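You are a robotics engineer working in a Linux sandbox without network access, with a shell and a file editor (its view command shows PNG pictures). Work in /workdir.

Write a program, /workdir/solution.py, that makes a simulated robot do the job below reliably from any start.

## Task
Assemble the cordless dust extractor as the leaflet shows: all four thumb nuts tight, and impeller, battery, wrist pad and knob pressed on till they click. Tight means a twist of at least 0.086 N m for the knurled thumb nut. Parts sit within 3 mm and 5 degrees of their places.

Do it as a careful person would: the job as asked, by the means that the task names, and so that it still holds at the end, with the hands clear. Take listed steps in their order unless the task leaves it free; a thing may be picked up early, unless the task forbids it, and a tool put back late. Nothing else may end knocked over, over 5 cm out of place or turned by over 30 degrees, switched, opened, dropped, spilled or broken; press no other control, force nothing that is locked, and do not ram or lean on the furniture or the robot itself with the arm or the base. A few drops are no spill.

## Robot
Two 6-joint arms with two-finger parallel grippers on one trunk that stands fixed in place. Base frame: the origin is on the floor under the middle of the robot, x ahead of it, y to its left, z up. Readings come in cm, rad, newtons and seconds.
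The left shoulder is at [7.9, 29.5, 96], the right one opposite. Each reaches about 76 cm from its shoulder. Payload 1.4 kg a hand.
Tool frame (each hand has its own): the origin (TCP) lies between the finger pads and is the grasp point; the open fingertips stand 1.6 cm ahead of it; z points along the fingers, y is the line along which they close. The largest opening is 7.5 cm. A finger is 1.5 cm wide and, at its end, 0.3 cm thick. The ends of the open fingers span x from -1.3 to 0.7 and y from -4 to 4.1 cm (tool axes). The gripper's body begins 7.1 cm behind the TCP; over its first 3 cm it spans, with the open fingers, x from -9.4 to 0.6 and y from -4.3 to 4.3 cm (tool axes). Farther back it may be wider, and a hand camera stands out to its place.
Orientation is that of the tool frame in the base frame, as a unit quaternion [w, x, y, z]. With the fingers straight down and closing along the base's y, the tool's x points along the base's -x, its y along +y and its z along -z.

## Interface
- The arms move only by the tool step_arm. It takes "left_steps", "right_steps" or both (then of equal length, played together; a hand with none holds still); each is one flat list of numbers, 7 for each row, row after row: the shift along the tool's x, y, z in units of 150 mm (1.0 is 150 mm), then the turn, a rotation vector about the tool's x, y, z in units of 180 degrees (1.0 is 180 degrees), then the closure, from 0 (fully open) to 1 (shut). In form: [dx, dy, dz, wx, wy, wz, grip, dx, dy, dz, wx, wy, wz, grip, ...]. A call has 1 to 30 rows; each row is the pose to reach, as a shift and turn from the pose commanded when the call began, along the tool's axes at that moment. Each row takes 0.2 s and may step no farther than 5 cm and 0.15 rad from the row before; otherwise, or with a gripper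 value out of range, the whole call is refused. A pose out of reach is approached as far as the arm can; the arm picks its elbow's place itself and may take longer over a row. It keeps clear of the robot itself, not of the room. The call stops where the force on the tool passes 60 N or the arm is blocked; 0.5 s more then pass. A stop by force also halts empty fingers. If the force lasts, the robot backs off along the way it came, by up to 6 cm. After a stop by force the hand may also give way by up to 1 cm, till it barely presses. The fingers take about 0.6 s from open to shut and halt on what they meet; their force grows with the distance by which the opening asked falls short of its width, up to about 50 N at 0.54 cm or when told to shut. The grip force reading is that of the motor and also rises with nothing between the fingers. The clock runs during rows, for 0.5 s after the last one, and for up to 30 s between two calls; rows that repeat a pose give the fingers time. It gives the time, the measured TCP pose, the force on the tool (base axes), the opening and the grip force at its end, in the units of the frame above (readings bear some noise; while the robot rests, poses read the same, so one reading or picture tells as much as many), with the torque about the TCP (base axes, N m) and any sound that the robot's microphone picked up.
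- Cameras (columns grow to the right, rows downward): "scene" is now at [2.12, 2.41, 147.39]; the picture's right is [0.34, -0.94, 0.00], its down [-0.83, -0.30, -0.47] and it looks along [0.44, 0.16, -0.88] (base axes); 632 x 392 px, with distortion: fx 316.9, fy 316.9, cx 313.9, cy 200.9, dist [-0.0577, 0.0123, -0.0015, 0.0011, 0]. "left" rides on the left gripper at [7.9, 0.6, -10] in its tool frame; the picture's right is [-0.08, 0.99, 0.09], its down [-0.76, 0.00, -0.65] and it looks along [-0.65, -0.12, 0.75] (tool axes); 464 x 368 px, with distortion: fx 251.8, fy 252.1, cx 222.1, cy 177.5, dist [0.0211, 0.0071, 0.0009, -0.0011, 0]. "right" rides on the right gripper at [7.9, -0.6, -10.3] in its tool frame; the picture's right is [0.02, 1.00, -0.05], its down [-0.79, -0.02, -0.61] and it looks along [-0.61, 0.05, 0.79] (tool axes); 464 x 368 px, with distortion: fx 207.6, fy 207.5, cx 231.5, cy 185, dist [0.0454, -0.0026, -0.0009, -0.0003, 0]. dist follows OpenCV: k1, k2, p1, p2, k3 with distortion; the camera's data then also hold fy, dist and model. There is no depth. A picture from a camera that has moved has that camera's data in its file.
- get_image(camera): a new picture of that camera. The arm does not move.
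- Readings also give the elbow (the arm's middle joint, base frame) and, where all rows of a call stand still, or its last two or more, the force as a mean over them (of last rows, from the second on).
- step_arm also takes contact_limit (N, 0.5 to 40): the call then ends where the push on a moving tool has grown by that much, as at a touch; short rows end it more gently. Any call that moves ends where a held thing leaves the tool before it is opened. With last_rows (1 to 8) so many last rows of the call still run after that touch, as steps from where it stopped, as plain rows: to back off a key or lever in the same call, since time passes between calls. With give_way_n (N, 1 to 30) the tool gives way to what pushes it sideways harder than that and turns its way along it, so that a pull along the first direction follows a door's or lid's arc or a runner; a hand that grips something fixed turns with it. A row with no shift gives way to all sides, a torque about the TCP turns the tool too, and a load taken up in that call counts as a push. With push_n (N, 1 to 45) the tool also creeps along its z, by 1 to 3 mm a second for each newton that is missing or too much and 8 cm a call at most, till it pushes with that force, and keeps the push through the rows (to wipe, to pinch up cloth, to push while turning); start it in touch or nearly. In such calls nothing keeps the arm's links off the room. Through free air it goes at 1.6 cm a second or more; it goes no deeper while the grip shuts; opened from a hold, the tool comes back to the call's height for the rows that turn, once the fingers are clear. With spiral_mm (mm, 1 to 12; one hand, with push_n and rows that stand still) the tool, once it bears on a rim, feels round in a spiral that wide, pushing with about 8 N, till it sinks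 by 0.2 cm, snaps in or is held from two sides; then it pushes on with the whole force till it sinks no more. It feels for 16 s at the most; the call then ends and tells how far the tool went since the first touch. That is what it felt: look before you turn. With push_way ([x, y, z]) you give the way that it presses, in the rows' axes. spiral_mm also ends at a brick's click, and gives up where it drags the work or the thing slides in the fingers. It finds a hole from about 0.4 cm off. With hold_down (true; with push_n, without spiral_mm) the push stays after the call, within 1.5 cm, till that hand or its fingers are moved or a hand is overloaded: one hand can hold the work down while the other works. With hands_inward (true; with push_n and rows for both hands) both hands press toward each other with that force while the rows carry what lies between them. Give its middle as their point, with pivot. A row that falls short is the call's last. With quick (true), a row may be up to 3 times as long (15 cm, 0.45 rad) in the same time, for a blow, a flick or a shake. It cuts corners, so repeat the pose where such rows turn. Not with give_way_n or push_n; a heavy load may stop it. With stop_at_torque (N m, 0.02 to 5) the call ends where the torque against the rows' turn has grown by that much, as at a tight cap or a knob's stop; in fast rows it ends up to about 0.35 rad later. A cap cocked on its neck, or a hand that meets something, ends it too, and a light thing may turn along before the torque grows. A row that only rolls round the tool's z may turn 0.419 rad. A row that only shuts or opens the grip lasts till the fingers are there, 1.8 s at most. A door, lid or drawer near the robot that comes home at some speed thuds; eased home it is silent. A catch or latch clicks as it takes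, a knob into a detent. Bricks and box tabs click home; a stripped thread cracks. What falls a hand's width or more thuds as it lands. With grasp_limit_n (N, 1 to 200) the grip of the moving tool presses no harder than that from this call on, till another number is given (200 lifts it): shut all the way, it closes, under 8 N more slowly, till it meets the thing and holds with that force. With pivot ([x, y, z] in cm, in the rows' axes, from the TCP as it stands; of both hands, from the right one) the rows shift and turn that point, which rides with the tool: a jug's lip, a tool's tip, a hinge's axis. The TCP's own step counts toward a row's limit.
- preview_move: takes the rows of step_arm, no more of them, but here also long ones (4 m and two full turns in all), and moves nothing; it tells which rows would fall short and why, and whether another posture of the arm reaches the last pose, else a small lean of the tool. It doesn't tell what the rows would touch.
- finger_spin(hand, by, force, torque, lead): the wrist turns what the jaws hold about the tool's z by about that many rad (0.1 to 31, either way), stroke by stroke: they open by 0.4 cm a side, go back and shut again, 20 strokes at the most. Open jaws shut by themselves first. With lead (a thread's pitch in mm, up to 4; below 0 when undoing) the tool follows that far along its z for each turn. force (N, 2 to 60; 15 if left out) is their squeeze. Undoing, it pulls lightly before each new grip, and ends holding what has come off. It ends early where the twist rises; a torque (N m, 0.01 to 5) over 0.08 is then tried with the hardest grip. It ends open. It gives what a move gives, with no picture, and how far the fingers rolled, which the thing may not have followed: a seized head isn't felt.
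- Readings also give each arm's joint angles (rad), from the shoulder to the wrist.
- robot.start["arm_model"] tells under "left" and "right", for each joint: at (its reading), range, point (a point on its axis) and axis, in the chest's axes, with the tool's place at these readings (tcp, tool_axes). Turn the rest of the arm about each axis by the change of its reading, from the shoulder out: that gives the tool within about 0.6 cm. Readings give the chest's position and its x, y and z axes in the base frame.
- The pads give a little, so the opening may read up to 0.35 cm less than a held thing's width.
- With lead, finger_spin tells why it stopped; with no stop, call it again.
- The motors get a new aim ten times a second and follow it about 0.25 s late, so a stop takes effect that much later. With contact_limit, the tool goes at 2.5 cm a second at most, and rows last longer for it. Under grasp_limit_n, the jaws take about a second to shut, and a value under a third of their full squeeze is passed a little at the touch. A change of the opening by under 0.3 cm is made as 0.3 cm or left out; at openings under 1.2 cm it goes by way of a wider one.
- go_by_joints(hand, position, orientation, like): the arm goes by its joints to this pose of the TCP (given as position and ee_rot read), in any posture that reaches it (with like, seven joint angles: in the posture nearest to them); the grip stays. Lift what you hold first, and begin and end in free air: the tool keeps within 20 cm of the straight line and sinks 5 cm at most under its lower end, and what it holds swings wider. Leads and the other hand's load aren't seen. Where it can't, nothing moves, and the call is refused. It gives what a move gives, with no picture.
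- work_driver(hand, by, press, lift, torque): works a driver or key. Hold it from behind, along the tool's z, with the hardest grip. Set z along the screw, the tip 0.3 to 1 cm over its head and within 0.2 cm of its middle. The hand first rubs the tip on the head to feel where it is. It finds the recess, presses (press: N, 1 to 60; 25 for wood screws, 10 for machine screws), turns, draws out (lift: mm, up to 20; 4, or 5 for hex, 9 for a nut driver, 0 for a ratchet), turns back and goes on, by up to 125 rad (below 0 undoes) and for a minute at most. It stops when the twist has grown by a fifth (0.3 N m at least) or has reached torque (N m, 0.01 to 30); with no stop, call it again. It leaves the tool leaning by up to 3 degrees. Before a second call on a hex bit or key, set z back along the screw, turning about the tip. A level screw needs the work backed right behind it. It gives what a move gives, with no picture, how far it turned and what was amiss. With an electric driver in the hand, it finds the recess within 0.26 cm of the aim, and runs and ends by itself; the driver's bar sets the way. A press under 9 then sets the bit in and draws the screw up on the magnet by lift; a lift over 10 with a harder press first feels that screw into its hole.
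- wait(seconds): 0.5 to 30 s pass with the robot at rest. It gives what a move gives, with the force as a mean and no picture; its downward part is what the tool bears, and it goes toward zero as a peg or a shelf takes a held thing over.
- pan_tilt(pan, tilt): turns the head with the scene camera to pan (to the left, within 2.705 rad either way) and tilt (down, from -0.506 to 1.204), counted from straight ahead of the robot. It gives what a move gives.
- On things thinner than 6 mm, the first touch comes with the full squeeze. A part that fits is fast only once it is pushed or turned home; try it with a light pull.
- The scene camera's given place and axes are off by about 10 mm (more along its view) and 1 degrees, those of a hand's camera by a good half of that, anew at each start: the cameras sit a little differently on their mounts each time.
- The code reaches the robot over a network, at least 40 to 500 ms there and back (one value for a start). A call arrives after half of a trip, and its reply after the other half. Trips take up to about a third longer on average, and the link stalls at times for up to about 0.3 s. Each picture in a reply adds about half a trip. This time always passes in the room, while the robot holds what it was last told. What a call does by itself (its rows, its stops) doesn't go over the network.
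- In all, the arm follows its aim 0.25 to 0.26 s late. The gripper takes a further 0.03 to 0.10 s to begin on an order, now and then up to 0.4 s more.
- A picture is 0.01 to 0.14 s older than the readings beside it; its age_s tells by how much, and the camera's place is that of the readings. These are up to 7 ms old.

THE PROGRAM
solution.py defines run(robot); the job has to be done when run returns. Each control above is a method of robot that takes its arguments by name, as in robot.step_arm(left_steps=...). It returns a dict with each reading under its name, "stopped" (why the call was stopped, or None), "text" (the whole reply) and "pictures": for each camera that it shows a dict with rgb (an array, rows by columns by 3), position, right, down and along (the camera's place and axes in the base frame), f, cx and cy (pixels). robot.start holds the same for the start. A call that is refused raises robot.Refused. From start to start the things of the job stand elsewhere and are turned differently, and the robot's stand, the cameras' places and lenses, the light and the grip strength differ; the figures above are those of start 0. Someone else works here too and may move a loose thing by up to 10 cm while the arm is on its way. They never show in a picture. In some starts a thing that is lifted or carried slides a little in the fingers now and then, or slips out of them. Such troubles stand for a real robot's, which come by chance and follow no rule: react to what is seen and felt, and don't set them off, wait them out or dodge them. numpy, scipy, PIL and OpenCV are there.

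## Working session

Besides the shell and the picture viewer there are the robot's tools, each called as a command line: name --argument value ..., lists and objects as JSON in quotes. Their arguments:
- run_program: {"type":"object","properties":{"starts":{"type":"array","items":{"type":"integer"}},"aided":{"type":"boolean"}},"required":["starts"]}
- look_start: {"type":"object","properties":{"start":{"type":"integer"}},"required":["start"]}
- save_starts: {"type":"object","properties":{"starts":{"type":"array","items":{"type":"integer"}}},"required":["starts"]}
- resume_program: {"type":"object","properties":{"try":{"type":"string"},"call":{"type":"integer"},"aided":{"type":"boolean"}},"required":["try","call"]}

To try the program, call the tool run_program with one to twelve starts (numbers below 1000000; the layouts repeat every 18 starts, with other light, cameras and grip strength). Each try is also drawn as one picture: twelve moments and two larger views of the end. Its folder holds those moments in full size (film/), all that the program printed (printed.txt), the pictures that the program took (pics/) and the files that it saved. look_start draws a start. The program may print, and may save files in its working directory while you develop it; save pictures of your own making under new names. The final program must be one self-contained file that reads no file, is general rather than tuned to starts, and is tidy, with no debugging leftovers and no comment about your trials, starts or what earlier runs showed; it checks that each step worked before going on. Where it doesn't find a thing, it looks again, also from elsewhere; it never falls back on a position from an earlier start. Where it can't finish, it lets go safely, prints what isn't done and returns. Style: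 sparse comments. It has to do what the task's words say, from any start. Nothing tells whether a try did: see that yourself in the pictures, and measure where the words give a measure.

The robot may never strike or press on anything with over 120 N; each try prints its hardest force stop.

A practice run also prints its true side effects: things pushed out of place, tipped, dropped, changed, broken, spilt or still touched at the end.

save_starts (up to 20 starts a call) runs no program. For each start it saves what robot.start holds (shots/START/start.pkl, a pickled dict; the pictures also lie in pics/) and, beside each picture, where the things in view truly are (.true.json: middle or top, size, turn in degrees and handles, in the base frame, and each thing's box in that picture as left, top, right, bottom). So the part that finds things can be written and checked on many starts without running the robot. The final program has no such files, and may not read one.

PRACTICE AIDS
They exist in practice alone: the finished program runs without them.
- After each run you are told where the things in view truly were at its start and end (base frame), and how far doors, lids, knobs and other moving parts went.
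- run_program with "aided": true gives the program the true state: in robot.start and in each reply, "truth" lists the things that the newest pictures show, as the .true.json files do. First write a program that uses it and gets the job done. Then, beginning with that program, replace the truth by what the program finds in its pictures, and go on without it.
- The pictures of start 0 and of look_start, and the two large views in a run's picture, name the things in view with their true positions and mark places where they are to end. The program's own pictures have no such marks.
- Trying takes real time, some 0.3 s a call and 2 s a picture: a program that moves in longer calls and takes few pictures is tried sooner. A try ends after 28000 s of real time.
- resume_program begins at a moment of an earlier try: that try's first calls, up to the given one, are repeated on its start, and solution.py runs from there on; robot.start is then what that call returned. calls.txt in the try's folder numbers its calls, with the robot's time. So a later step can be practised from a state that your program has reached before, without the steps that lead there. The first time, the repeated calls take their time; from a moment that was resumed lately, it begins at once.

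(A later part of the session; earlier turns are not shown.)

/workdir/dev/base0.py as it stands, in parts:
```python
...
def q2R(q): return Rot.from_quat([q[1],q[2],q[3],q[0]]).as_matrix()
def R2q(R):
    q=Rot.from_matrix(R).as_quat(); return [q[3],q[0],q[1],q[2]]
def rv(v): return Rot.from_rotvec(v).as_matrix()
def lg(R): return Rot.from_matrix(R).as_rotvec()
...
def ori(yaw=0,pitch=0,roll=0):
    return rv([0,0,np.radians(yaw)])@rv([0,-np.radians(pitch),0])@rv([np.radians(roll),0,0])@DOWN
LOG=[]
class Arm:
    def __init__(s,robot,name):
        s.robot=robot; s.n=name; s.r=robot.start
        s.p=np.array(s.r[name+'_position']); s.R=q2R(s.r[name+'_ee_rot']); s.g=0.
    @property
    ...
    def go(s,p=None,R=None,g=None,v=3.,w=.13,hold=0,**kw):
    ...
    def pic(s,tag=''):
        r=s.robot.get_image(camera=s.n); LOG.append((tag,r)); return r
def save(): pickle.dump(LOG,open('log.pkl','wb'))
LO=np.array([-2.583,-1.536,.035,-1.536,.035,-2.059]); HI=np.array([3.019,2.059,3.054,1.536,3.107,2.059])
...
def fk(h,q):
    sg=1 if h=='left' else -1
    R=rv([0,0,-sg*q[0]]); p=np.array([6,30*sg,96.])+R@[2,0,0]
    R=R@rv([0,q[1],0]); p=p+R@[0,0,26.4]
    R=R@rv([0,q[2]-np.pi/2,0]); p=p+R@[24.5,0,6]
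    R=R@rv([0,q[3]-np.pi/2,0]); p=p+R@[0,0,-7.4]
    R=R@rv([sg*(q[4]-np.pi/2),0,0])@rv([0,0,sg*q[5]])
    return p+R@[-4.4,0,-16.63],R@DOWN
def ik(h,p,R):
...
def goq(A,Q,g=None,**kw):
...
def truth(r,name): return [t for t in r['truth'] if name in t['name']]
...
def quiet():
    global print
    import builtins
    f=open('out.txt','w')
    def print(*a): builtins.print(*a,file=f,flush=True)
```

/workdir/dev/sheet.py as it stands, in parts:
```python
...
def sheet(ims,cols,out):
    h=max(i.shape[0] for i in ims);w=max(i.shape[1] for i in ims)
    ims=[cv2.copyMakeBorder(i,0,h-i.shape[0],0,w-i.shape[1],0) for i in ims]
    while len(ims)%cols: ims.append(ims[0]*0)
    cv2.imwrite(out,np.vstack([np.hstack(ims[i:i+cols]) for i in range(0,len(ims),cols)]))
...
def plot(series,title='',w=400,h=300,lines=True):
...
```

run_program --starts '[14,9]' --aided true

```text
start 14: the program ran to its end; ended at 513 s after 227 calls; force stops 0; side effects: none; picture: runs/007_start14/film.png
truly, at the start (base frame, cm): extractor chassis middle [47.7, 4.2, 77.5], turned -85.0 degrees; rubber damper middle [30.5, 27.0, 74.1], turned -65.0 degrees; rubber damper middle [35.0, 34.8, 75.0], turned -161.0 degrees; rubber damper middle [32.9, -1.1, 75.0], turned -61.0 degrees; rubber damper middle [38.1, 15.4, 75.0], turned 168.0 degrees; fan frame middle [55.1, 19.5, 75.8], turned 111.0 degrees; extractor hood middle [53.2, 40.1, 78.7], turned -57.0 degrees; pleated filter middle [50.9, -14.3, 75.6], turned 28.0 degrees; top grille middle [51.6, -30.6, 75.6], turned 78.0 degrees; fan impeller middle [44.5, 18.3, 76.1], turned 128.0 degrees; knurled thumb nut middle [32.2, -12.3, 75.2], turned -51.0 degrees; knurled thumb nut middle [29.9, 13.8, 74.5],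 turned 91.0 degrees; knurled thumb nut middle [33.1, -28.9, 75.2], turned -67.0 degrees; knurled thumb nut middle [43.8, -19.5, 75.2], turned 139.0 degrees; battery pack middle [40.9, 29.4, 75.5], turned -124.0 degrees; wrist pad middle [40.3, -30.2, 76.3], turned 74.0 degrees
truly, at the end (base frame, cm): extractor chassis middle [47.7, 4.2, 77.5], turned -85.0 degrees; rubber damper middle [30.5, 27.0, 74.1], turned -65.0 degrees; rubber damper middle [35.0, 34.8, 75.0], turned -161.0 degrees; rubber damper middle [32.9, -1.1, 75.0], turned -61.0 degrees; rubber damper middle [38.1, 15.4, 75.0], turned 168.0 degrees; fan frame middle [55.1, 19.5, 75.8], turned 111.0 degrees; extractor hood middle [53.2, 40.1, 78.7], turned -57.0 degrees; pleated filter middle [50.9, -14.3, 75.6], turned 28.0 degrees; top grille middle [51.6, -30.6, 75.6], turned 78.0 degrees; fan impeller middle [44.5, 18.3, 76.1], turned 128.0 degrees; knurled thumb nut middle [32.2, -12.3, 75.2], turned -51.0 degrees; knurled thumb nut middle [29.9, 13.8, 74.5], turned 91.0 degrees; knurled thumb nut middle [33.1, -28.9, 75.2], turned -67.0 degrees; knurled thumb nut middle [43.8, -19.5, 75.2], turned 139.0 degrees; battery pack middle [40.9, 29.4, 75.5], turned -124.0 degrees; wrist pad middle [40.3, -30.2, 76.3], turned 74.0 degrees

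start 9: the program ran to its end; ended at 557 s after 227 calls; force stops 0; side effects: none; picture: runs/007_start9/film.png
truly, at the start (base frame, cm): extractor chassis middle [39.8, 0.8, 78.0], turned -94.0 degrees; rubber damper middle [29.7, 40.1, 75.6], turned 137.0 degrees; rubber damper middle [32.4, 29.0, 75.6], turned -86.0 degrees; rubber damper middle [26.5, -5.2, 75.6], turned -4.0 degrees; rubber damper middle [28.1, 18.0, 75.6], turned -101.0 degrees; fan frame middle [47.3, 18.0, 76.3], turned 81.0 degrees; extractor hood middle [48.2, 33.3, 79.3], turned -165.0 degrees; pleated filter middle [43.3, -15.2, 76.2], turned -143.0 degrees; top grille middle [43.7, -31.7, 76.1], turned 92.0 degrees; fan impeller middle [36.3, 13.5, 76.6], turned 148.0 degrees; knurled thumb nut middle [22.4, 5.3, 75.0], turned 90.0 degrees; knurled thumb nut middle [23.7, -34.8, 75.7], turned -64.0 degrees; knurled thumb nut middle [30.6, -19.1, 75.7], turned 55.0 degrees; battery pack middle [22.5, 37.4, 75.1], turned 59.0 degrees; wrist pad middle [30.4, -26.3, 76.8], turned -7.0 degrees; speed knob middle [33.3, -11.4, 75.8], turned -69.0 degrees
truly, at the end (base frame, cm): extractor chassis middle [39.8, 0.8, 78.0], turned -94.0 degrees; rubber damper middle [32.4, 29.0, 75.6], turned -86.0 degrees; rubber damper middle [26.5, -5.2, 75.6], turned -4.0 degrees; rubber damper middle [28.1, 18.0, 75.6], turned -101.0 degrees; fan frame middle [47.3, 18.0, 76.3], turned 81.0 degrees; extractor hood middle [48.2, 33.3, 79.3], turned -165.0 degrees; pleated filter middle [43.3, -15.2, 76.2], turned -143.0 degrees; top grille middle [43.7, -31.7, 76.1], turned 92.0 degrees; fan impeller middle [36.3, 13.5, 76.6], turned 148.0 degrees; knurled thumb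 nut middle [22.4, 5.3, 75.0], turned 90.0 degrees; knurled thumb nut middle [23.7, -34.8, 75.7], turned -64.0 degrees; knurled thumb nut middle [30.6, -19.1, 75.7], turned 55.0 degrees; battery pack middle [22.5, 37.4, 75.1], turned 59.0 degrees; wrist pad middle [30.4, -26.3, 76.8], turned -7.0 degrees; speed knob middle [33.3, -11.4, 75.8], turned -69.0 degrees; extractor lesson board middle [38.1, 1.5, 74.9], turned -94.0 degrees
```

```bash
cd /workdir && cat runs/007_start*/out.txt; python3 -c "
exec(open('dev/base0.py').read());exec(open('dev/sheet.py').read())
np.set_printoptions(suppress=True,linewidth=200)
ims=[]
for s in (14,9):
  A=pickle.load(open(f'runs/007_start{s}/log.pkl','rb'))
  L=[x[1] for x in A if x[0]=='pulse']
  for j in range(6):
    S=sorted([x for x in L if x[0]==j],key=lambda x:x[1])
    ims.append(plot([([1e3*x[1] for x in S],[1e3*x[2][k] for x in S]) for k in range(6)],f's{s} j{j}',w=400,h=250))
  for n in 'abcd':
    S=[x[1] for x in A if x[0]=='dith' and x[1][0]==n]
    if S: e=np.array([x[2] for x in S])*1e3;p=np.array([x[4] for x in S]);print(s,n,e.mean(0).round(1),e.std(0).round(1),np.mean([x[3] for x in S]).round(1),p.mean(0).round(2),p.std(0).round(2))
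sheet(ims,3,'v/a.png')"
```

```text
right cmd [ 28. -45.  98.] err [-0.15 -0.01 -0.02] [-0.69 -0.23 -1.38] F [-3.4, 2.0, -1.8] w 7.5 t 3.0
left cmd [47.7  4.2 90.5] err [-0.79  0.44  0.17] [0.25 1.3  1.48] F [-6.8, 4.0, -1.3] w 7.5 t 5.2
left cmd [47.7  4.2 88.5] err [-0.02  0.04  1.44] [-0.62 -0.39  0.96] F [0.1, -0.3, 1.3] w 7.5 t 6.0
right cmd [ 28. -45.  98.] err [-0.16  0.21 -0.14] [-0.46 -0.34 -1.49] F [-2.9, 1.1, -2.7] w 7.49 t 2.9
left cmd [39.8  0.8 91. ] err [-0.94  0.57  0.11] [0.03 2.1  2.02] F [-4.7, 3.8, -2.3] w 7.49 t 4.6
left cmd [39.8  0.8 89. ] err [ 0.02 -0.12  1.35] [-1.31  0.03  0.74] F [0.4, -0.8, 2.9] w 7.49 t 5.6
14 a [-0.   3.5  8.4 -0.6  3.2  2.8] [1.8 4.3 3.9 3.1 1.9 2.4] 3.4 [-0.16  0.15 -0.39] [0.14 0.1  0.26]
14 b [ 0.1  4.5  9.2 -1.2  2.8  2.6] [2.1 4.4 6.  2.9 1.6 1.9] 6.2 [-0.19  0.15 -0.46] [0.1  0.11 0.26]
14 c [-0.2  2.1  7.4 -1.   1.3  0.4] [0.8 3.3 6.1 3.4 1.  1.3] 6.6 [-0.14  0.12 -0.3 ] [0.06 0.06 0.13]
14 d [ 0.8  4.9  9.3 -1.4  2.5  2.9] [2.1 3.4 6.1 3.8 1.2 2.4] 6.2 [-0.2   0.12 -0.47] [0.15 0.11 0.2 ]
9 a [-2.   7.4  6.6 -0.5 -0.9 -1. ] [2.1 4.1 4.  1.9 1.6 1.1] 3.6 [-0.12  0.21 -0.49] [0.11 0.11 0.22]
9 b [-1.6  7.8  5.9 -1.2 -0.9 -1.6] [2.7 3.3 5.  1.9 1.2 1. ] 6.4 [-0.11  0.18 -0.49] [0.11 0.14 0.19]
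9 c [-1.2  4.1  5.6 -2.5 -2.7 -2. ] [0.9 1.6 2.5 1.5 1.2 1.3] 6.8 [-0.08  0.1  -0.32] [0.04 0.07 0.07]
9 d [-1.6  9.7  7.  -5.2 -2.5 -1.6] [2.  2.9 4.  2.4 1.  1. ] 6.4 [-0.08  0.13 -0.59] [0.1  0.09 0.14]
```

View /workdir/v/a.png

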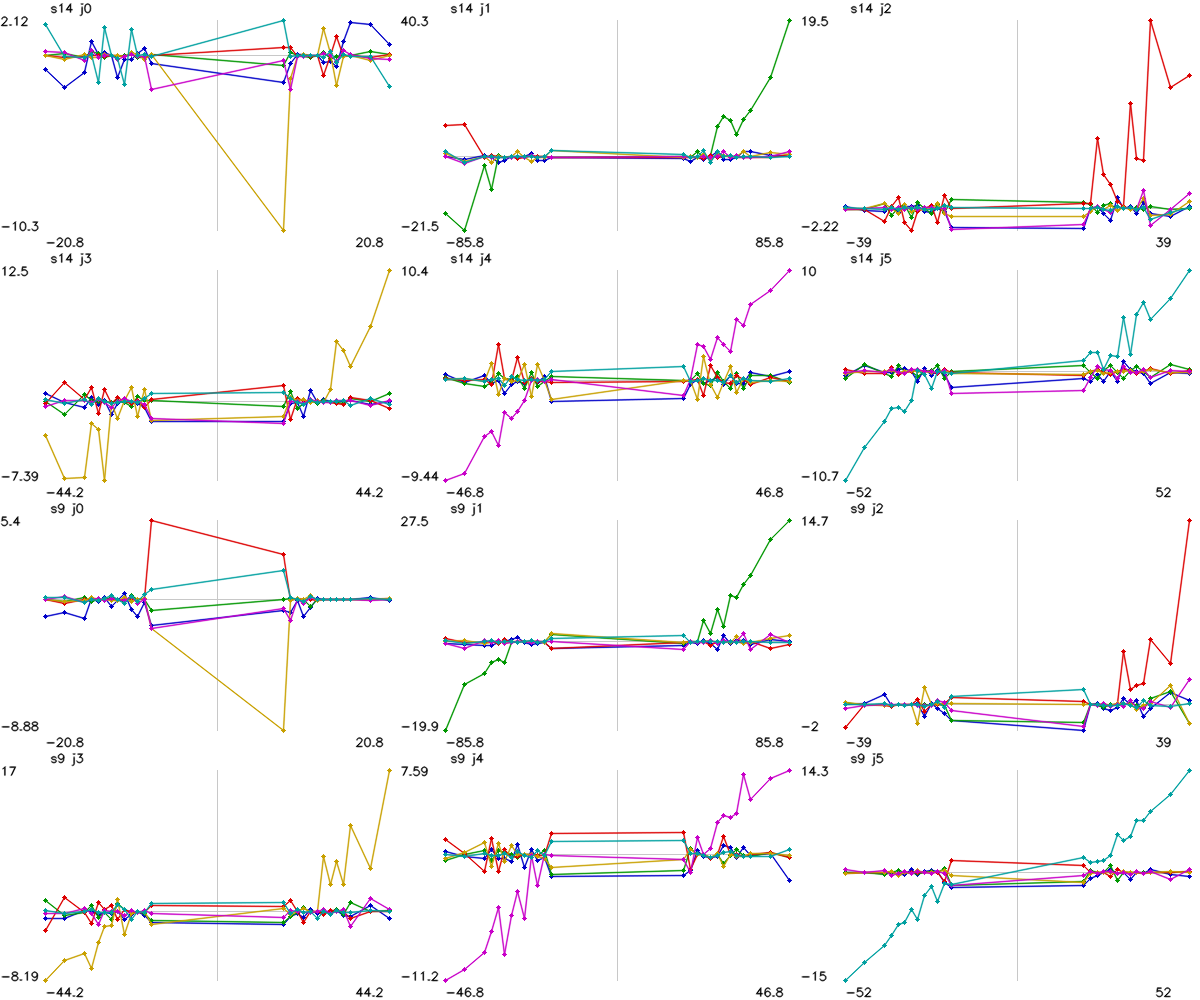

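```bash
cd /workdir && python3 -c "
import sys;sys.path.insert(0,'dev')
from sheet import *
L=[x for x in pickle.load(open('runs/005_start4/log.pkl','rb')) if x[0]!='state']
ims=[list(r['pictures'].values())[0]['rgb'][::-1,::-1,::-1][110:] for t,r in L]
def c(i,x,y,w,h,s): return cv2.resize(ims[i][y:y+h,x:x+w],None,fx=s,fy=s,interpolation=cv2.INTER_CUBIC)
sheet([c(7,30,60,200,190,3.5),c(2,125,70,200,190,3.5),c(24,0,0,200,130,3.5),c(13,264,0,200,130,3.5)],2,'v/a.png')
import glob
for s in range(17):
    d=pickle.load(open(f'shots/{s}/start.pkl','rb'))
    print(s,[(c,p['f'],round(np.percentile(np.abs(cv2.Laplacian(p['rgb'].mean(2),-1)),99.5))) for c,p in d['pictures'].items()])
"
```

```text
0 [('scene', 316.9, 219), ('right', 207.6, 172), ('left', 251.8, 74)]
1 [('scene', 314.1, 180), ('right', 231.5, 120), ('left', 258.2, 56)]
2 [('scene', 337.5, 94), ('right', 209.6, 57), ('left', 226.8, 104)]
3 [('scene', 251.5, 90), ('right', 215.8, 200), ('left', 238.9, 62)]
4 [('scene', 345.6, 138), ('right', 230.6, 180), ('left', 242.0, 74)]
5 [('scene', 265.7, 103), ('right', 236.0, 157), ('left', 228.3, 93)]
6 [('scene', 279.9, 106), ('right', 263.8, 117), ('left', 246.0, 132)]
7 [('scene', 318.5, 94), ('right', 225.4, 217), ('left', 216.9, 161)]
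8 [('scene', 321.5, 95), ('right', 233.8, 100), ('left', 215.2, 36)]
9 [('scene', 301.0, 203), ('right', 255.0, 118), ('left', 245.5, 150)]
10 [('scene', 267.5, 116), ('right', 268.4, 66), ('left', 221.1, 71)]
11 [('scene', 326.4, 167), ('right', 226.1, 185), ('left', 219.3, 202)]
12 [('scene', 333.9, 103), ('right', 211.8, 38), ('left', 206.3, 263)]
13 [('scene', 249.9, 199), ('right', 229.4, 239), ('left', 234.6, 98)]
14 [('scene', 286.7, 226), ('right', 255.6, 74), ('left', 273.2, 117)]
15 [('scene', 328.4, 98), ('right', 237.8, 53), ('left', 224.7, 136)]
16 [('scene', 331.0, 181), ('right', 251.0, 187), ('left', 249.0, 138)]
```

View /workdir/v/a.png

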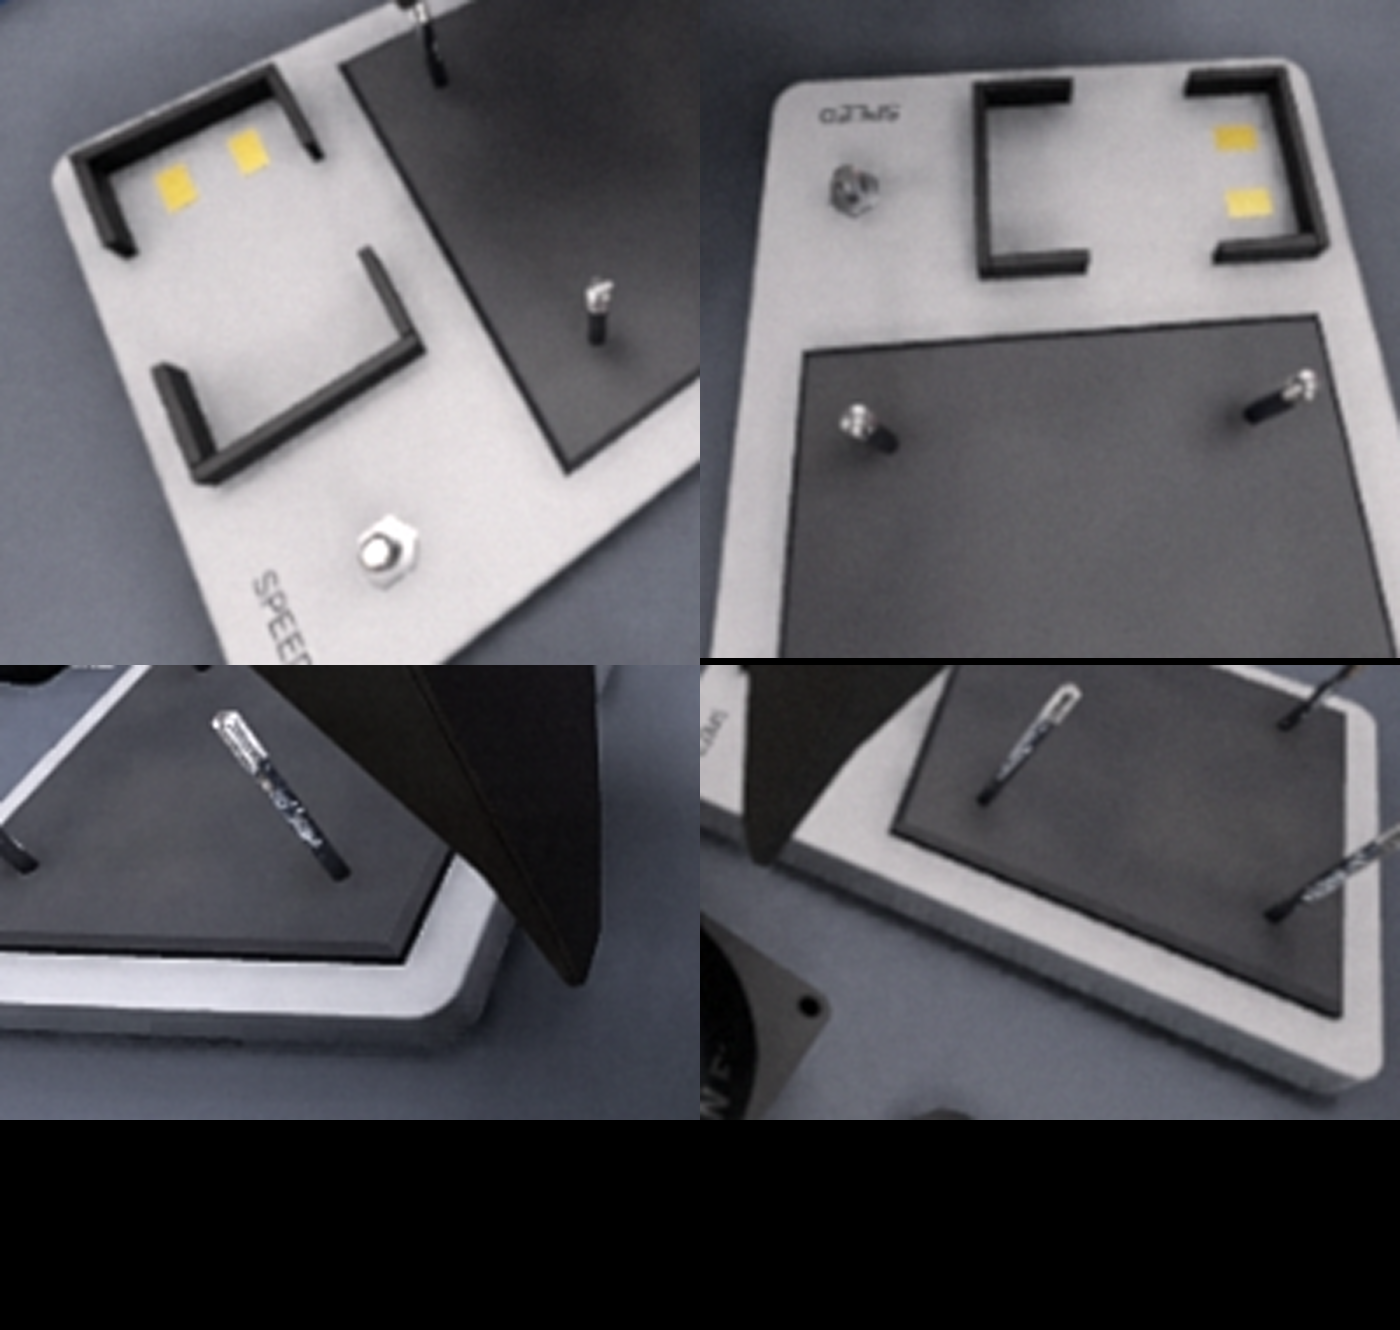

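```bash
cd /workdir && mkdir -p src && cat > src/a_geom.py <<'EOF'
"""Assembles the cordless dust extractor. Lengths are in cm, poses are 4x4 matrices."""
import itertools

import cv2
import numpy as np
from scipy.spatial import ConvexHull

DEG = np.pi / 180
UP = np.array([0.0, 0.0, 1.0])
norm = np.linalg.norm


# ---------------------------------------------------------------- geometry

def rot(vector):
    return cv2.Rodrigues(np.asarray(vector, float))[0]


def rotvec(R):
    v = np.array([R[2, 1] - R[1, 2], R[0, 2] - R[2, 0], R[1, 0] - R[0, 1]]) / 2
    return v if v @ v < 1e-8 and np.trace(R) > 0 else cv2.Rodrigues(R)[0].ravel()


def rot_z(angle):
    return rot([0, 0, angle])


def pose(R=None, p=(0, 0, 0)):
    T = np.eye(4)
    if R is not None:
        T[:3, :3] = R
    T[:3, 3] = p
    return T


def shift(x=0.0, y=0.0, z=0.0):
    return pose(p=(x, y, z))


def spin(angle):
    return pose(rot_z(angle))


def inv(T):
    return pose(T[:3, :3].T, -T[:3, :3].T @ T[:3, 3])


def apply(T, points):
    return np.asarray(points, float) @ T[:3, :3].T + T[:3, 3]


def nudge(T, step):
    """T shifted by step[:3] and turned about its own origin by step[3:], in the outer axes."""
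    return pose(rot(step[3:]) @ T[:3, :3], T[:3, 3] + step[:3])


def gap(A, B):
    """The step that nudges B onto A."""
    return np.concatenate([A[:3, 3] - B[:3, 3], rotvec(A[:3, :3] @ B[:3, :3].T)])


def yaw_of(T):
    return np.arctan2(T[1, 0] - T[0, 1], T[0, 0] + T[1, 1])


def tilt_of(T):
    return np.arccos(np.clip(T[2, 2], -1, 1))


def wrap(angle, period=2 * np.pi):
    return (angle + period / 2) % period - period / 2


def unit(v):
    return v / (norm(v, axis=-1, keepdims=True) + 1e-12)


def from_quaternion(q):
    v = np.asarray(q[1:], float)
    return rot(unit(v) * 2 * np.arctan2(norm(v), q[0]))


def to_quaternion(R):
    v = rotvec(R)
    return [float(x) for x in (np.cos(norm(v) / 2), *(unit(v) * np.sin(norm(v) / 2)))]


def spread(xy, z, tilt, yaw):
    """Information matrix of a pose from its standard deviations (cm, degrees)."""
    return np.diag(np.array([xy, xy, z, tilt * DEG, tilt * DEG, yaw * DEG]) ** -2.0)


EOF
cat > src/b_vision.py <<'EOF'
# ---------------------------------------------------------------- shapes and outline fitting

# For each paint: the mix of R, G and B that is higher inside its outline than outside.
PAINTS = {
    "dark": (-.33, -.33, -.33), "light": (.33, .33, .33), "orange": (1, -1.1, 0), "brass": (.5, .5, -1.1),
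    "teal": (-1, .7, .3), "blue": (-.6, -.4, 1), "sky": (-.7, 0, 1), "pink": (.8, -1.2, .4), "plain": (0, 0, 0),
}
PAINT_NAMES = list(PAINTS)
PAINT_MIX = np.array(list(PAINTS.values()), float)


class Solid:
    """A convex piece of a thing. A marking hides nothing; keep picks the edge points to follow."""

    def __init__(self, corners, paint="plain", marking=False, keep=None, step=0.2):
        self.corners = np.asarray(corners, float)
        self.paint = PAINT_NAMES.index(paint)
        self.marking = marking
        hull = ConvexHull(self.corners)
        self.planes = np.unique(hull.equations.round(5), axis=0)
        self.centre = self.corners.mean(0)
        self.radius = norm(self.corners - self.centre, axis=1).max()
        edges = []
        for i, (face, neighbours) in enumerate(zip(hull.simplices, hull.neighbors)):
            for k, j in enumerate(neighbours):
                one, other = hull.equations[i, :3], hull.equations[j, :3]
                if j > i and one @ other < 0.9999:
                    a, b = self.corners[np.delete(face, k)]
                    n = max(1, round(norm(b - a) / step)) if norm(b - a) > 0.03 else 0
                    edges += [(a + (b - a) * (m + 0.5) / n, unit(b - a), one, other) for m in range(n)]
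        self.edges = np.array(edges)
        self.frame = self.edges[:, 0]
        if paint == "plain":
            self.edges = self.edges[:0]
        elif keep is not None:
            self.edges = self.edges[keep(*self.edges[:, 0].T)]

    def hit(self, eye, rays):
        """How far along each unit ray from eye this solid begins (inf where it is missed)."""
        reach = np.full(len(rays), np.inf)
        to_centre = self.centre - eye
        near = to_centre @ to_centre - (rays @ to_centre) ** 2 < self.radius ** 2
        if near.any():
            slope = rays[near] @ self.planes[:, :3].T + 1e-12
            t = -(self.planes[:, :3] @ eye + self.planes[:, 3]) / slope
            enter, leave = np.where(slope < 0, t, 0).max(1), np.where(slope > 0, t, np.inf).min(1)
            reach[near] = np.where(enter < leave, enter, np.inf)
        return reach


def ring(radius, z, at=(0, 0), n=32):
    a = np.arange(n) * 2 * np.pi / n
    return np.c_[at[0] + radius * np.cos(a), at[1] + radius * np.sin(a), np.full(n, z)]


def oblong(hx, hy, z, at=(0, 0), corner=0.0):
    a = np.linspace(0, np.pi / 2, 5 if corner else 1)
    quarter = np.c_[hx - corner + corner * np.cos(a), hy - corner + corner * np.sin(a)]
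    xy = np.vstack([quarter * s for s in itertools.product((1, -1), repeat=2)]) + at
    return np.c_[xy, np.full(len(xy), z)]


def drum(radius, z0, z1, paint="plain", at=(0, 0), n=32, **more):
    return Solid(np.vstack([ring(radius, z0, at, n), ring(radius, z1, at, n)]), paint, **more)


def block(hx, hy, z0, z1, paint="plain", at=(0, 0), corner=0.0, **more):
    return Solid(np.vstack([oblong(hx, hy, z0, at, corner), oblong(hx, hy, z1, at, corner)]), paint, **more)


class View:
    """A picture with its lens; T is the pose of the camera in the frame that things are given in."""

    def __init__(self, picture):
        self.rgb = np.asarray(picture["rgb"], np.float32)
        self.focal = np.array([picture["f"], picture.get("fy", picture["f"])])
        self.middle = np.array([picture["cx"], picture["cy"]])
        self.dist = np.asarray(picture.get("dist", np.zeros(5)), float)
        u, _, vt = np.linalg.svd(np.c_[picture["right"], picture["down"], picture["along"]])
        self.given = pose(u @ vt, picture["position"])
        self.T = self.given
        self.size = np.array(self.rgb.shape[1::-1])

    def project(self, points):
        c = (np.asarray(points, float) - self.T[:3, 3]) @ self.T[:3, :3]
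        depth = np.maximum(c[..., 2], 1e-3)
        x, y = np.clip(c[..., 0] / depth, -2, 2), np.clip(c[..., 1] / depth, -2, 2)
        k1, k2, p1, p2, k3 = self.dist
        r2 = x * x + y * y
        k = 1 + r2 * (k1 + r2 * (k2 + r2 * k3))
        bent = np.stack([x * k + 2 * p1 * x * y + p2 * (r2 + 2 * x * x),
                         y * k + p1 * (r2 + 2 * y * y) + 2 * p2 * x * y], -1)
        return bent * self.focal + self.middle

    def rays(self, pixels):
        flat = ((np.asarray(pixels, float) - self.middle) / self.focal).reshape(-1, 1, 2)
        xy = cv2.undistortPoints(flat, np.eye(3), self.dist)[:, 0]
        return unit(np.c_[xy, np.ones(len(xy))]) @ self.T[:3, :3].T

    def on_level(self, pixels, z):
        rays = self.rays(pixels)
        return self.T[:3, 3] + rays * ((z - self.T[2, 3]) / np.minimum(rays[:, 2:], -1e-3))

    def inside(self, pixels, margin=3):
        return ((pixels > margin) & (pixels < self.size - 1 - margin)).all(-1)

    def sample(self, pixels, image=None):
        grid = np.asarray(pixels, np.float32)
        return cv2.remap(self.rgb if image is None else image, grid, None, cv2.INTER_CUBIC,
                         borderMode=cv2.BORDER_REPLICATE)


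def first_hit(eye, rays, bodies):
    """Distance to, and paint of, the nearest solid of bodies (pairs of shape and pose) on each ray."""
    reach, paint = np.full(len(rays), np.inf), np.full(len(rays), -1)
    for shape, T in bodies:
        local_eye, local_rays = (eye - T[:3, 3]) @ T[:3, :3], rays @ T[:3, :3]
        for solid in shape:
            if not solid.marking:
                t = solid.hit(local_eye, local_rays)
                paint[t < reach] = solid.paint
                reach = np.minimum(reach, t)
    return reach, paint


def outline(view, shape, T, others=()):
    """The visible outline of a shape: its own points, their outward pixel normals and their paints."""
    eye = apply(inv(T), view.T[:3, 3])
    rows = []
    for solid in shape:
        p, along, one, other = solid.edges.transpose(1, 0, 2)
        sight = p - eye
        rim = (one * sight).sum(1) * (other * sight).sum(1) < 0
        out = unit(np.cross(along[rim], sight[rim]))
        out *= np.sign((out * (p[rim] - solid.centre)).sum(1))[:, None]
        rows.append(np.c_[p[rim], along[rim], out, np.tile([solid.paint, solid.marking], (rim.sum(), 1))])
    rows = np.vstack(rows)
    rows = rows[view.inside(view.project(apply(T, rows[:, :3])), 5)]
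    p, along, out, paint, marking = rows[:, :3], rows[:, 3:6], rows[:, 6:9], rows[:, 9].astype(int), rows[:, 10] > 0
    depth = norm(p - eye, axis=1)
    pixel = (depth / view.focal[0])[:, None]
    seen = np.ones(len(p), bool)
    for offset, bodies in ((2.0, [(shape, T), *others]), (0.1, [(shape, T)]), (-2.0, others)):
        reach, behind = first_hit(view.T[:3, 3], unit(p + offset * pixel * out - eye) @ T[:3, :3].T, bodies)
        seen &= reach > depth - 0.1 - 3 * abs(offset) * pixel[:, 0]
        if offset > 0:
            seen &= (behind != paint) | marking
    p, along, out = p[seen], along[seen], out[seen]
    at = view.project(apply(T, p))
    tangent = unit(view.project(apply(T, p + 0.01 * along)) - at)
    normal = tangent[:, ::-1] * [1, -1]
    normal *= np.sign((normal * (view.project(apply(T, p + 0.01 * out)) - at)).sum(1))[:, None]
    return p, normal, paint[seen]


def edge_strength(view, at, normal, paint, steps):
    """How much each step along each normal looks like the edge of that paint (grey levels a pixel)."""
    line = at[:, None] + normal[:, None] * np.r_[steps[0] - 0.5, steps, steps[-1] + 0.5][:, None]
    side = (normal[:, ::-1] * [0.8, -0.8])[:, None]
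    colour = (view.sample(line - side) + view.sample(line) + view.sample(line + side)) / 3
    fall = colour[:, :-2] - colour[:, 2:]
    return np.einsum("nsc,nc->ns", fall, PAINT_MIX[paint])


def find_edges(view, at, normal, paint, reach):
    steps = np.arange(-reach - 1, reach + 1.01, 0.5)
    strength = edge_strength(view, at, normal, paint, steps)
    a, b, c = strength[:, :-2], strength[:, 1:-1], strength[:, 2:]
    merit = np.sqrt(np.maximum(b, 0)) * (b >= a) * (b > c) * np.exp(-0.5 * (steps[1:-1] / reach) ** 2)
    n, k = np.arange(len(at)), merit.argmax(1)
    a, b, c = a[n, k], b[n, k], c[n, k]
    offset = steps[k + 1] + 0.25 * np.clip((a - c) / np.minimum(a - 2 * b + c, -1e-6), -1, 1)
    return offset, np.clip((b - 2) / 8, 0, 1) * (merit[n, k] > 0)


class Fit:
    """A shape's pose T from its outline in a view. info weighs it; share is the part of the outline found."""

    def __init__(self, view, shape, T, prior, others=(), reaches=(8, 5, 3, 2), mean=None):
        mean = T if mean is None else mean
        self.T, self.info, self.share, self.count = T, np.zeros((6, 6)), 0.0, 0
        for reach in reaches:
            p, normal, paint = outline(view, shape, T, others)
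            if len(p) < 8:
                return
            at = view.project(apply(T, p))
            offset, trust = find_edges(view, at, normal, paint, reach)
            goal = (at * normal).sum(1) + offset
            for width in (1.0, 0.5, 0.3, 0.25):
                world = apply(T, p)
                now = (view.project(world) * normal).sum(1)
                slope = (((view.project(world + 1e-3 * np.eye(3)[:, None]) * normal).sum(2) - now) / 1e-3).T
                J = np.c_[slope, np.cross(world - T[:3, 3], slope)]
                miss = goal - now
                weight = trust / (1 + (miss / (width * reach)) ** 2) ** 2 / (0.3 * reach) ** 2
                info = J.T @ (J * weight[:, None])
                T = nudge(T, np.linalg.solve(info + prior, J.T @ (weight * miss) + prior @ gap(mean, T)))
        found = (abs(miss) < 0.9) & (trust > 0.2)
        self.T, self.info, self.share, self.count = T, info, found.mean(), found.sum()
        self.points, self.normal, self.miss, self.trust = p, normal, miss, trust


EOF
cat > dev/tools.py <<'EOF'
import glob,pickle,json,sys,os,time
for f in sorted(glob.glob('/workdir/src/[a-y]_*.py')): exec(compile(open(f).read(),f,'exec'))
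exec(open('/workdir/dev/sheet.py').read())
np.set_printoptions(suppress=True,linewidth=200,precision=3)
def load(p): return pickle.load(open(p,'rb'))
def draw(view,items=(),fits=(),s=3,box=None,others=(),text='',gamma=1.,flip=True):
    H,W=view.rgb.shape[:2]
    x0,y0,x1,y1=box if box is not None else (0,0,W,H)
    M=np.array([[s,0,-s*x0+(s-1)/2],[0,s,-s*y0+(s-1)/2]],float)
    im=cv2.warpAffine(view.rgb[:,:,::-1],M,(int((x1-x0)*s),int((y1-y0)*s)),flags=cv2.INTER_CUBIC)
    im=(255*(np.clip(im,0,255)/255)**gamma).astype(np.uint8)
    def dot(p,c):
        q=(M@np.r_[p,1])*16
        if abs(q).max()<1e6: cv2.circle(im,(int(q[0]),int(q[1])),14,c,-1,cv2.LINE_AA,4)
    for k,(shape,T) in enumerate(items):
        p,n,_=outline(view,shape,T,others)
        for a in view.project(apply(T,p)): dot(a,[(0,255,255),(255,0,255),(255,255,0)][k%3])
    for f in fits:
        if not hasattr(f,'points'): continue
        for a,m,t in zip(view.project(apply(f.T,f.points)),f.miss,f.trust): dot(a,(0,255,0) if abs(m)<.9 and t>.2 else (0,0,255))
    if flip: im=im[::-1,::-1].copy()
    cv2.putText(im,text,(3,14),0,.5,(0,0,0),3,cv2.LINE_AA);cv2.putText(im,text,(3,14),0,.5,(0,255,255),1,cv2.LINE_AA)
    return im
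def around(view,P,r):
    c=view.project(P).round().astype(int); return (c[0]-r,c[1]-r,c[0]+r,c[1]+r)
def rectify(view,T,z,hx,hy,s=40,grid=True,gamma=1.):
    xs=np.arange(-hx,hx,1/s);ys=-np.arange(-hy,hy,1/s)
    X,Y=np.meshgrid(xs,ys);im=view.sample(view.project(apply(T,np.dstack([X,Y,X*0+z]))))
    im=(255*(np.clip(im[:,:,::-1],0,255)/255)**gamma).astype(np.uint8).copy()
    if grid:
        for x in range(-int(hx),int(hx)+1):
            for y in range(-int(hy),int(hy)+1): cv2.circle(im,(int(round((x+hx)*s)),int(round((hy-y)*s))),2 if x%5==0 and y%5==0 else 1,(0,0,255),-1)
    return im
def tpose(t): return pose(rot_z(t['yaw']*DEG),[*t['centre'][:2],t['foot_top_z'][0]])
def true_things(s):
    seen={}
    for f in glob.glob(f'/workdir/shots/{s}/pics/*.true.json'):
        for t in json.load(open(f))['things']: seen[(t['name'],tuple(t['centre']))]=t
    return list(seen.values())
def true_of(s,name): return [t for t in true_things(s) if name in t['name']]
EOF
cat > /tmp/t.py <<'EOF'
exec(open('/workdir/dev/tools.py').read())
L=[x for x in load('runs/005_start4/log.pkl') if x[0]!='state']
T0=tpose(true_of(4,'chassis')[0])
S=[block(6.7,9.2,1.19,1.2,'light',corner=.8),block(5.45,5.45,1.2,1.4,'dark',at=(0,2.6))]
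ims=[];R=[]
for i in (0,1,2,3,7,10):
    v=View(L[i][1]['pictures']['left'])
    t=time.time();f=Fit(v,S,T0,spread(2,2,5,5),reaches=(25,20,14,8,5,3,2));print(time.time()-t,f.share,gap(f.T,T0))
    ims.append(draw(v,[(S,T0)],[f],1.2));R.append(rectify(v,f.T,1.2,7.5,10,34))
sheet(ims,3,'v/a.png');sheet(R,3,'v/b.png')
EOF
python3 /tmp/t.py
```

```text
0.04217982292175293 0.9299242424242424 [ 0.62  -1.881  0.526 -0.047 -0.026  0.004]
0.03704714775085449 0.8955223880597015 [ 0.433 -1.786  0.596 -0.054 -0.025  0.003]
0.024773836135864258 1.0 [ 0.791 -1.499  0.201 -0.05  -0.032  0.005]
0.04279828071594238 0.9888059701492538 [-0.186 -2.369  0.487 -0.057 -0.022  0.001]
0.039238691329956055 0.986328125 [-1.142 -2.13   0.496 -0.053 -0.018  0.003]
0.03667640686035156 0.9288537549407114 [ 0.585 -1.168  0.865 -0.062 -0.03   0.002]
```

View /workdir/v/b.png

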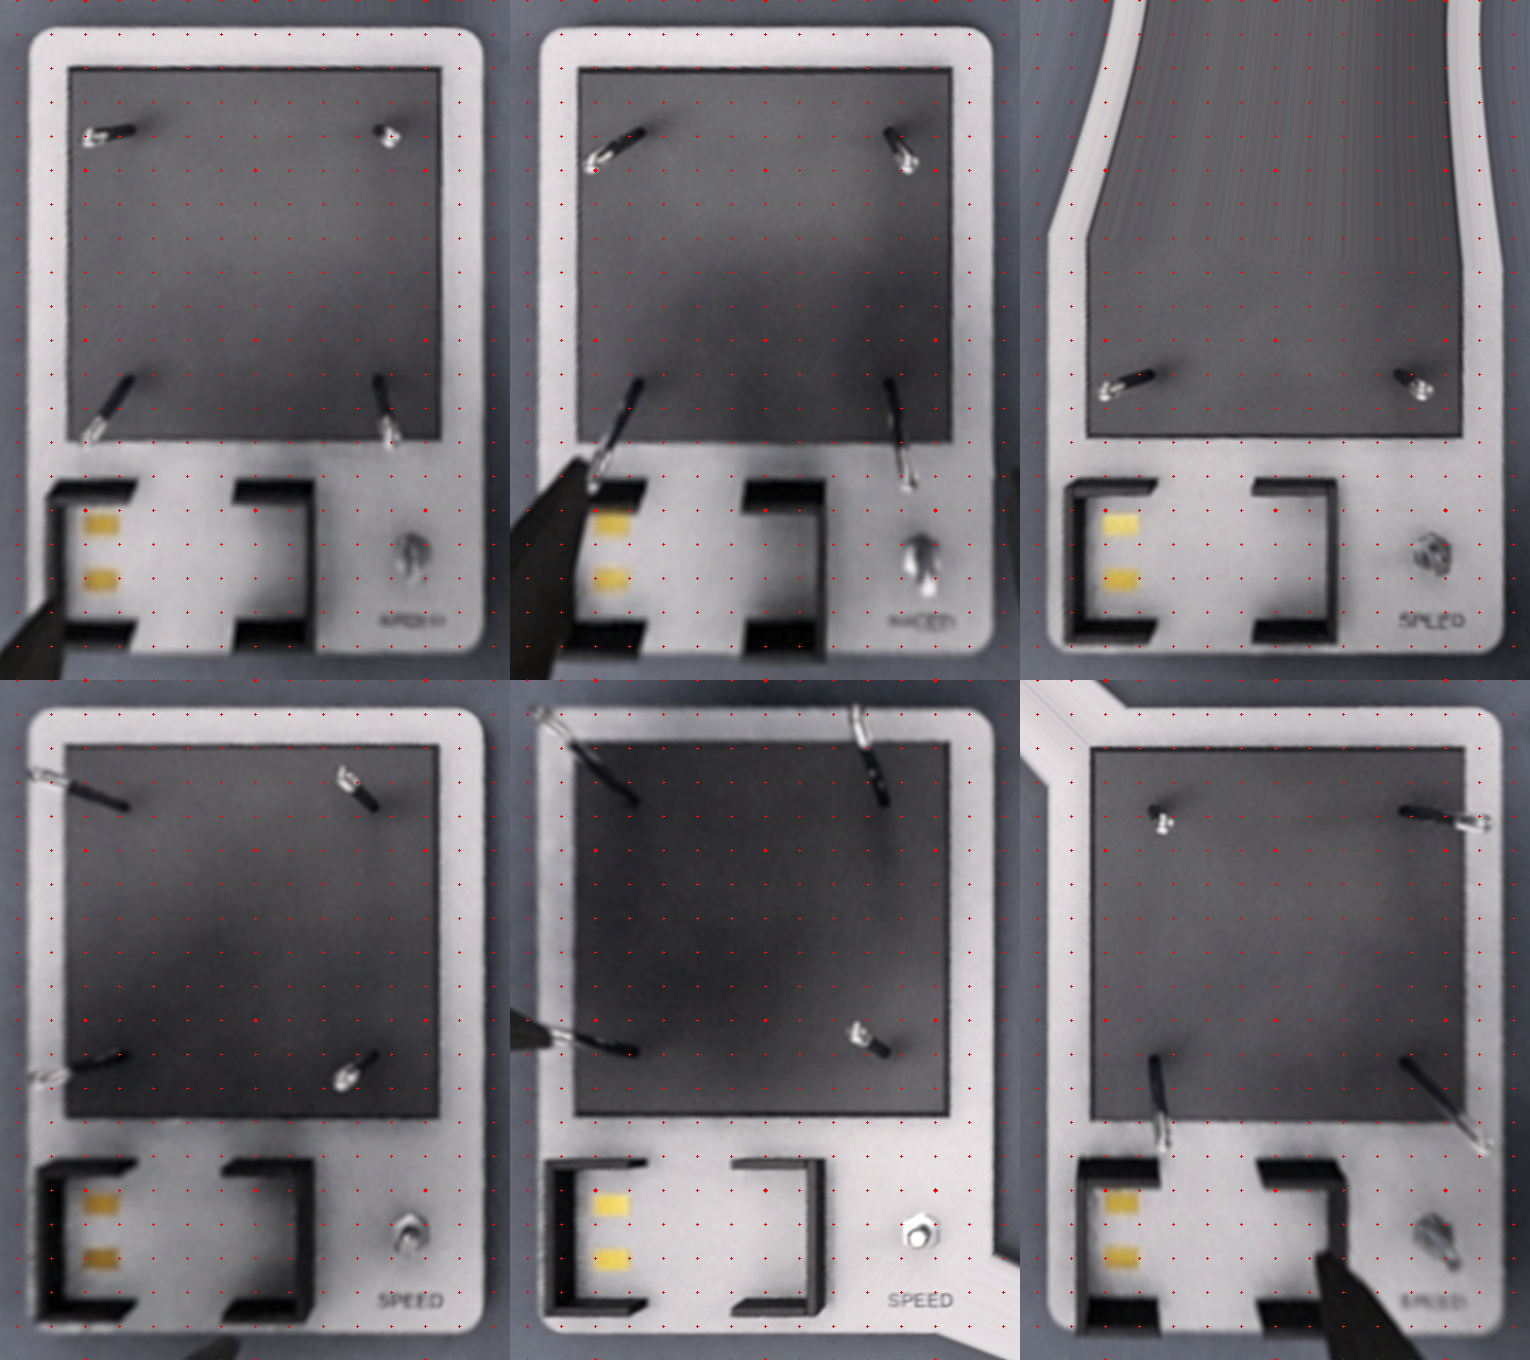

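```bash
cd /workdir && cat >> dev/base0.py <<'EOF'
def qpath(h,q0,q1,v=3.,w=.12):
    n=1
    while True:
        Q=[q0+(q1-q0)*k/n for k in range(n+1)]; P=[fk(h,q) for q in Q]
        m=max(max(np.linalg.norm(a[0]-b[0])/v,np.linalg.norm(lg(a[1].T@b[1]))/w) for a,b in zip(P,P[1:]))
        if m<=1: return Q[1:],min(p[0][2] for p in P)
        n=int(np.ceil(n*m))
EOF
cat dev/base0.py - > solution.py <<'EOF'
def run(robot):
    quiet()
    L=Arm(robot,'left'); R=Arm(robot,'right')
    R.go([26,-48,98],ori(0)); L.go([26,48,98],ori(0))
    LOG.append(('scene',robot.get_image(camera='scene')))
    c=np.array(truth(robot.start,'chassis')[0]['centre'])
    rng=np.random.default_rng(1)
    for A,sg in ((L,1),(R,-1)):
        a=np.degrees(np.arctan2(c[1]-30*sg,c[0]-6))
        k=0
        while k<45:
            O=ori(a+rng.uniform(-110,110)); t=rv([0,0,np.radians(a)])@np.radians([rng.uniform(-20,20),-rng.uniform(-8,32),0]); O=rv(t)@O
            d=rng.uniform(19,38); ray=O@np.array([-.4,rng.uniform(-.3,.3),.92])
            p=c-[0,0,2]-ray*d-O@[7.9,0,-10]
            q=ik(A.n,p,O)
            if q is None or p[2]<c[2]+(7 if abs(p[1]-c[1])<12 else 12) or p[0]<26 or p[0]>c[0]+10 or sg*p[1]<-15 or q[2]<.5 or (q>HI-.05).any() or (q<LO+.05).any(): continue
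            Q,z=qpath(A.n,ik(A.n,A.p,A.R),q)
            if z<min(p[2],A.p[2])-.5 or np.abs(q-ik(A.n,A.p,A.R))[5]>1.8: continue
            r=goq(A,Q+[q]); LOG.append(('state',(A.n,q,r))); A.pic('cal'); k+=1
            if any('reach' in x for x in r):
                print([x for x in r if 'reach' in x]); A.r=robot.go_by_joints(hand=A.n,position=list(A.mp),orientation=list(R2q(A.mR))); A.p,A.R=np.array(r[A.n+'_position']),q2R(r[A.n+'_ee_rot'])
        O=ori(a,20); p=c+[0,0,8]
        while ik(A.n,p+[1,0,0],O) is None: p[0]-=1
        goq(A,qpath(A.n,ik(A.n,A.p,A.R),ik(A.n,p,O))[0])
        for g in (0,.2,.4,.6,.75,.85,1,.5,0):
            r=A.go(g=g,hold=2); LOG.append(('state',(A.n,q,r))); A.pic('finger')
        goq(A,qpath(A.n,ik(A.n,A.p,A.R),ik(A.n,np.array([26,48*sg,98.]),ori(0)))[0])
    save()
EOF
```

```text
(no output)
```

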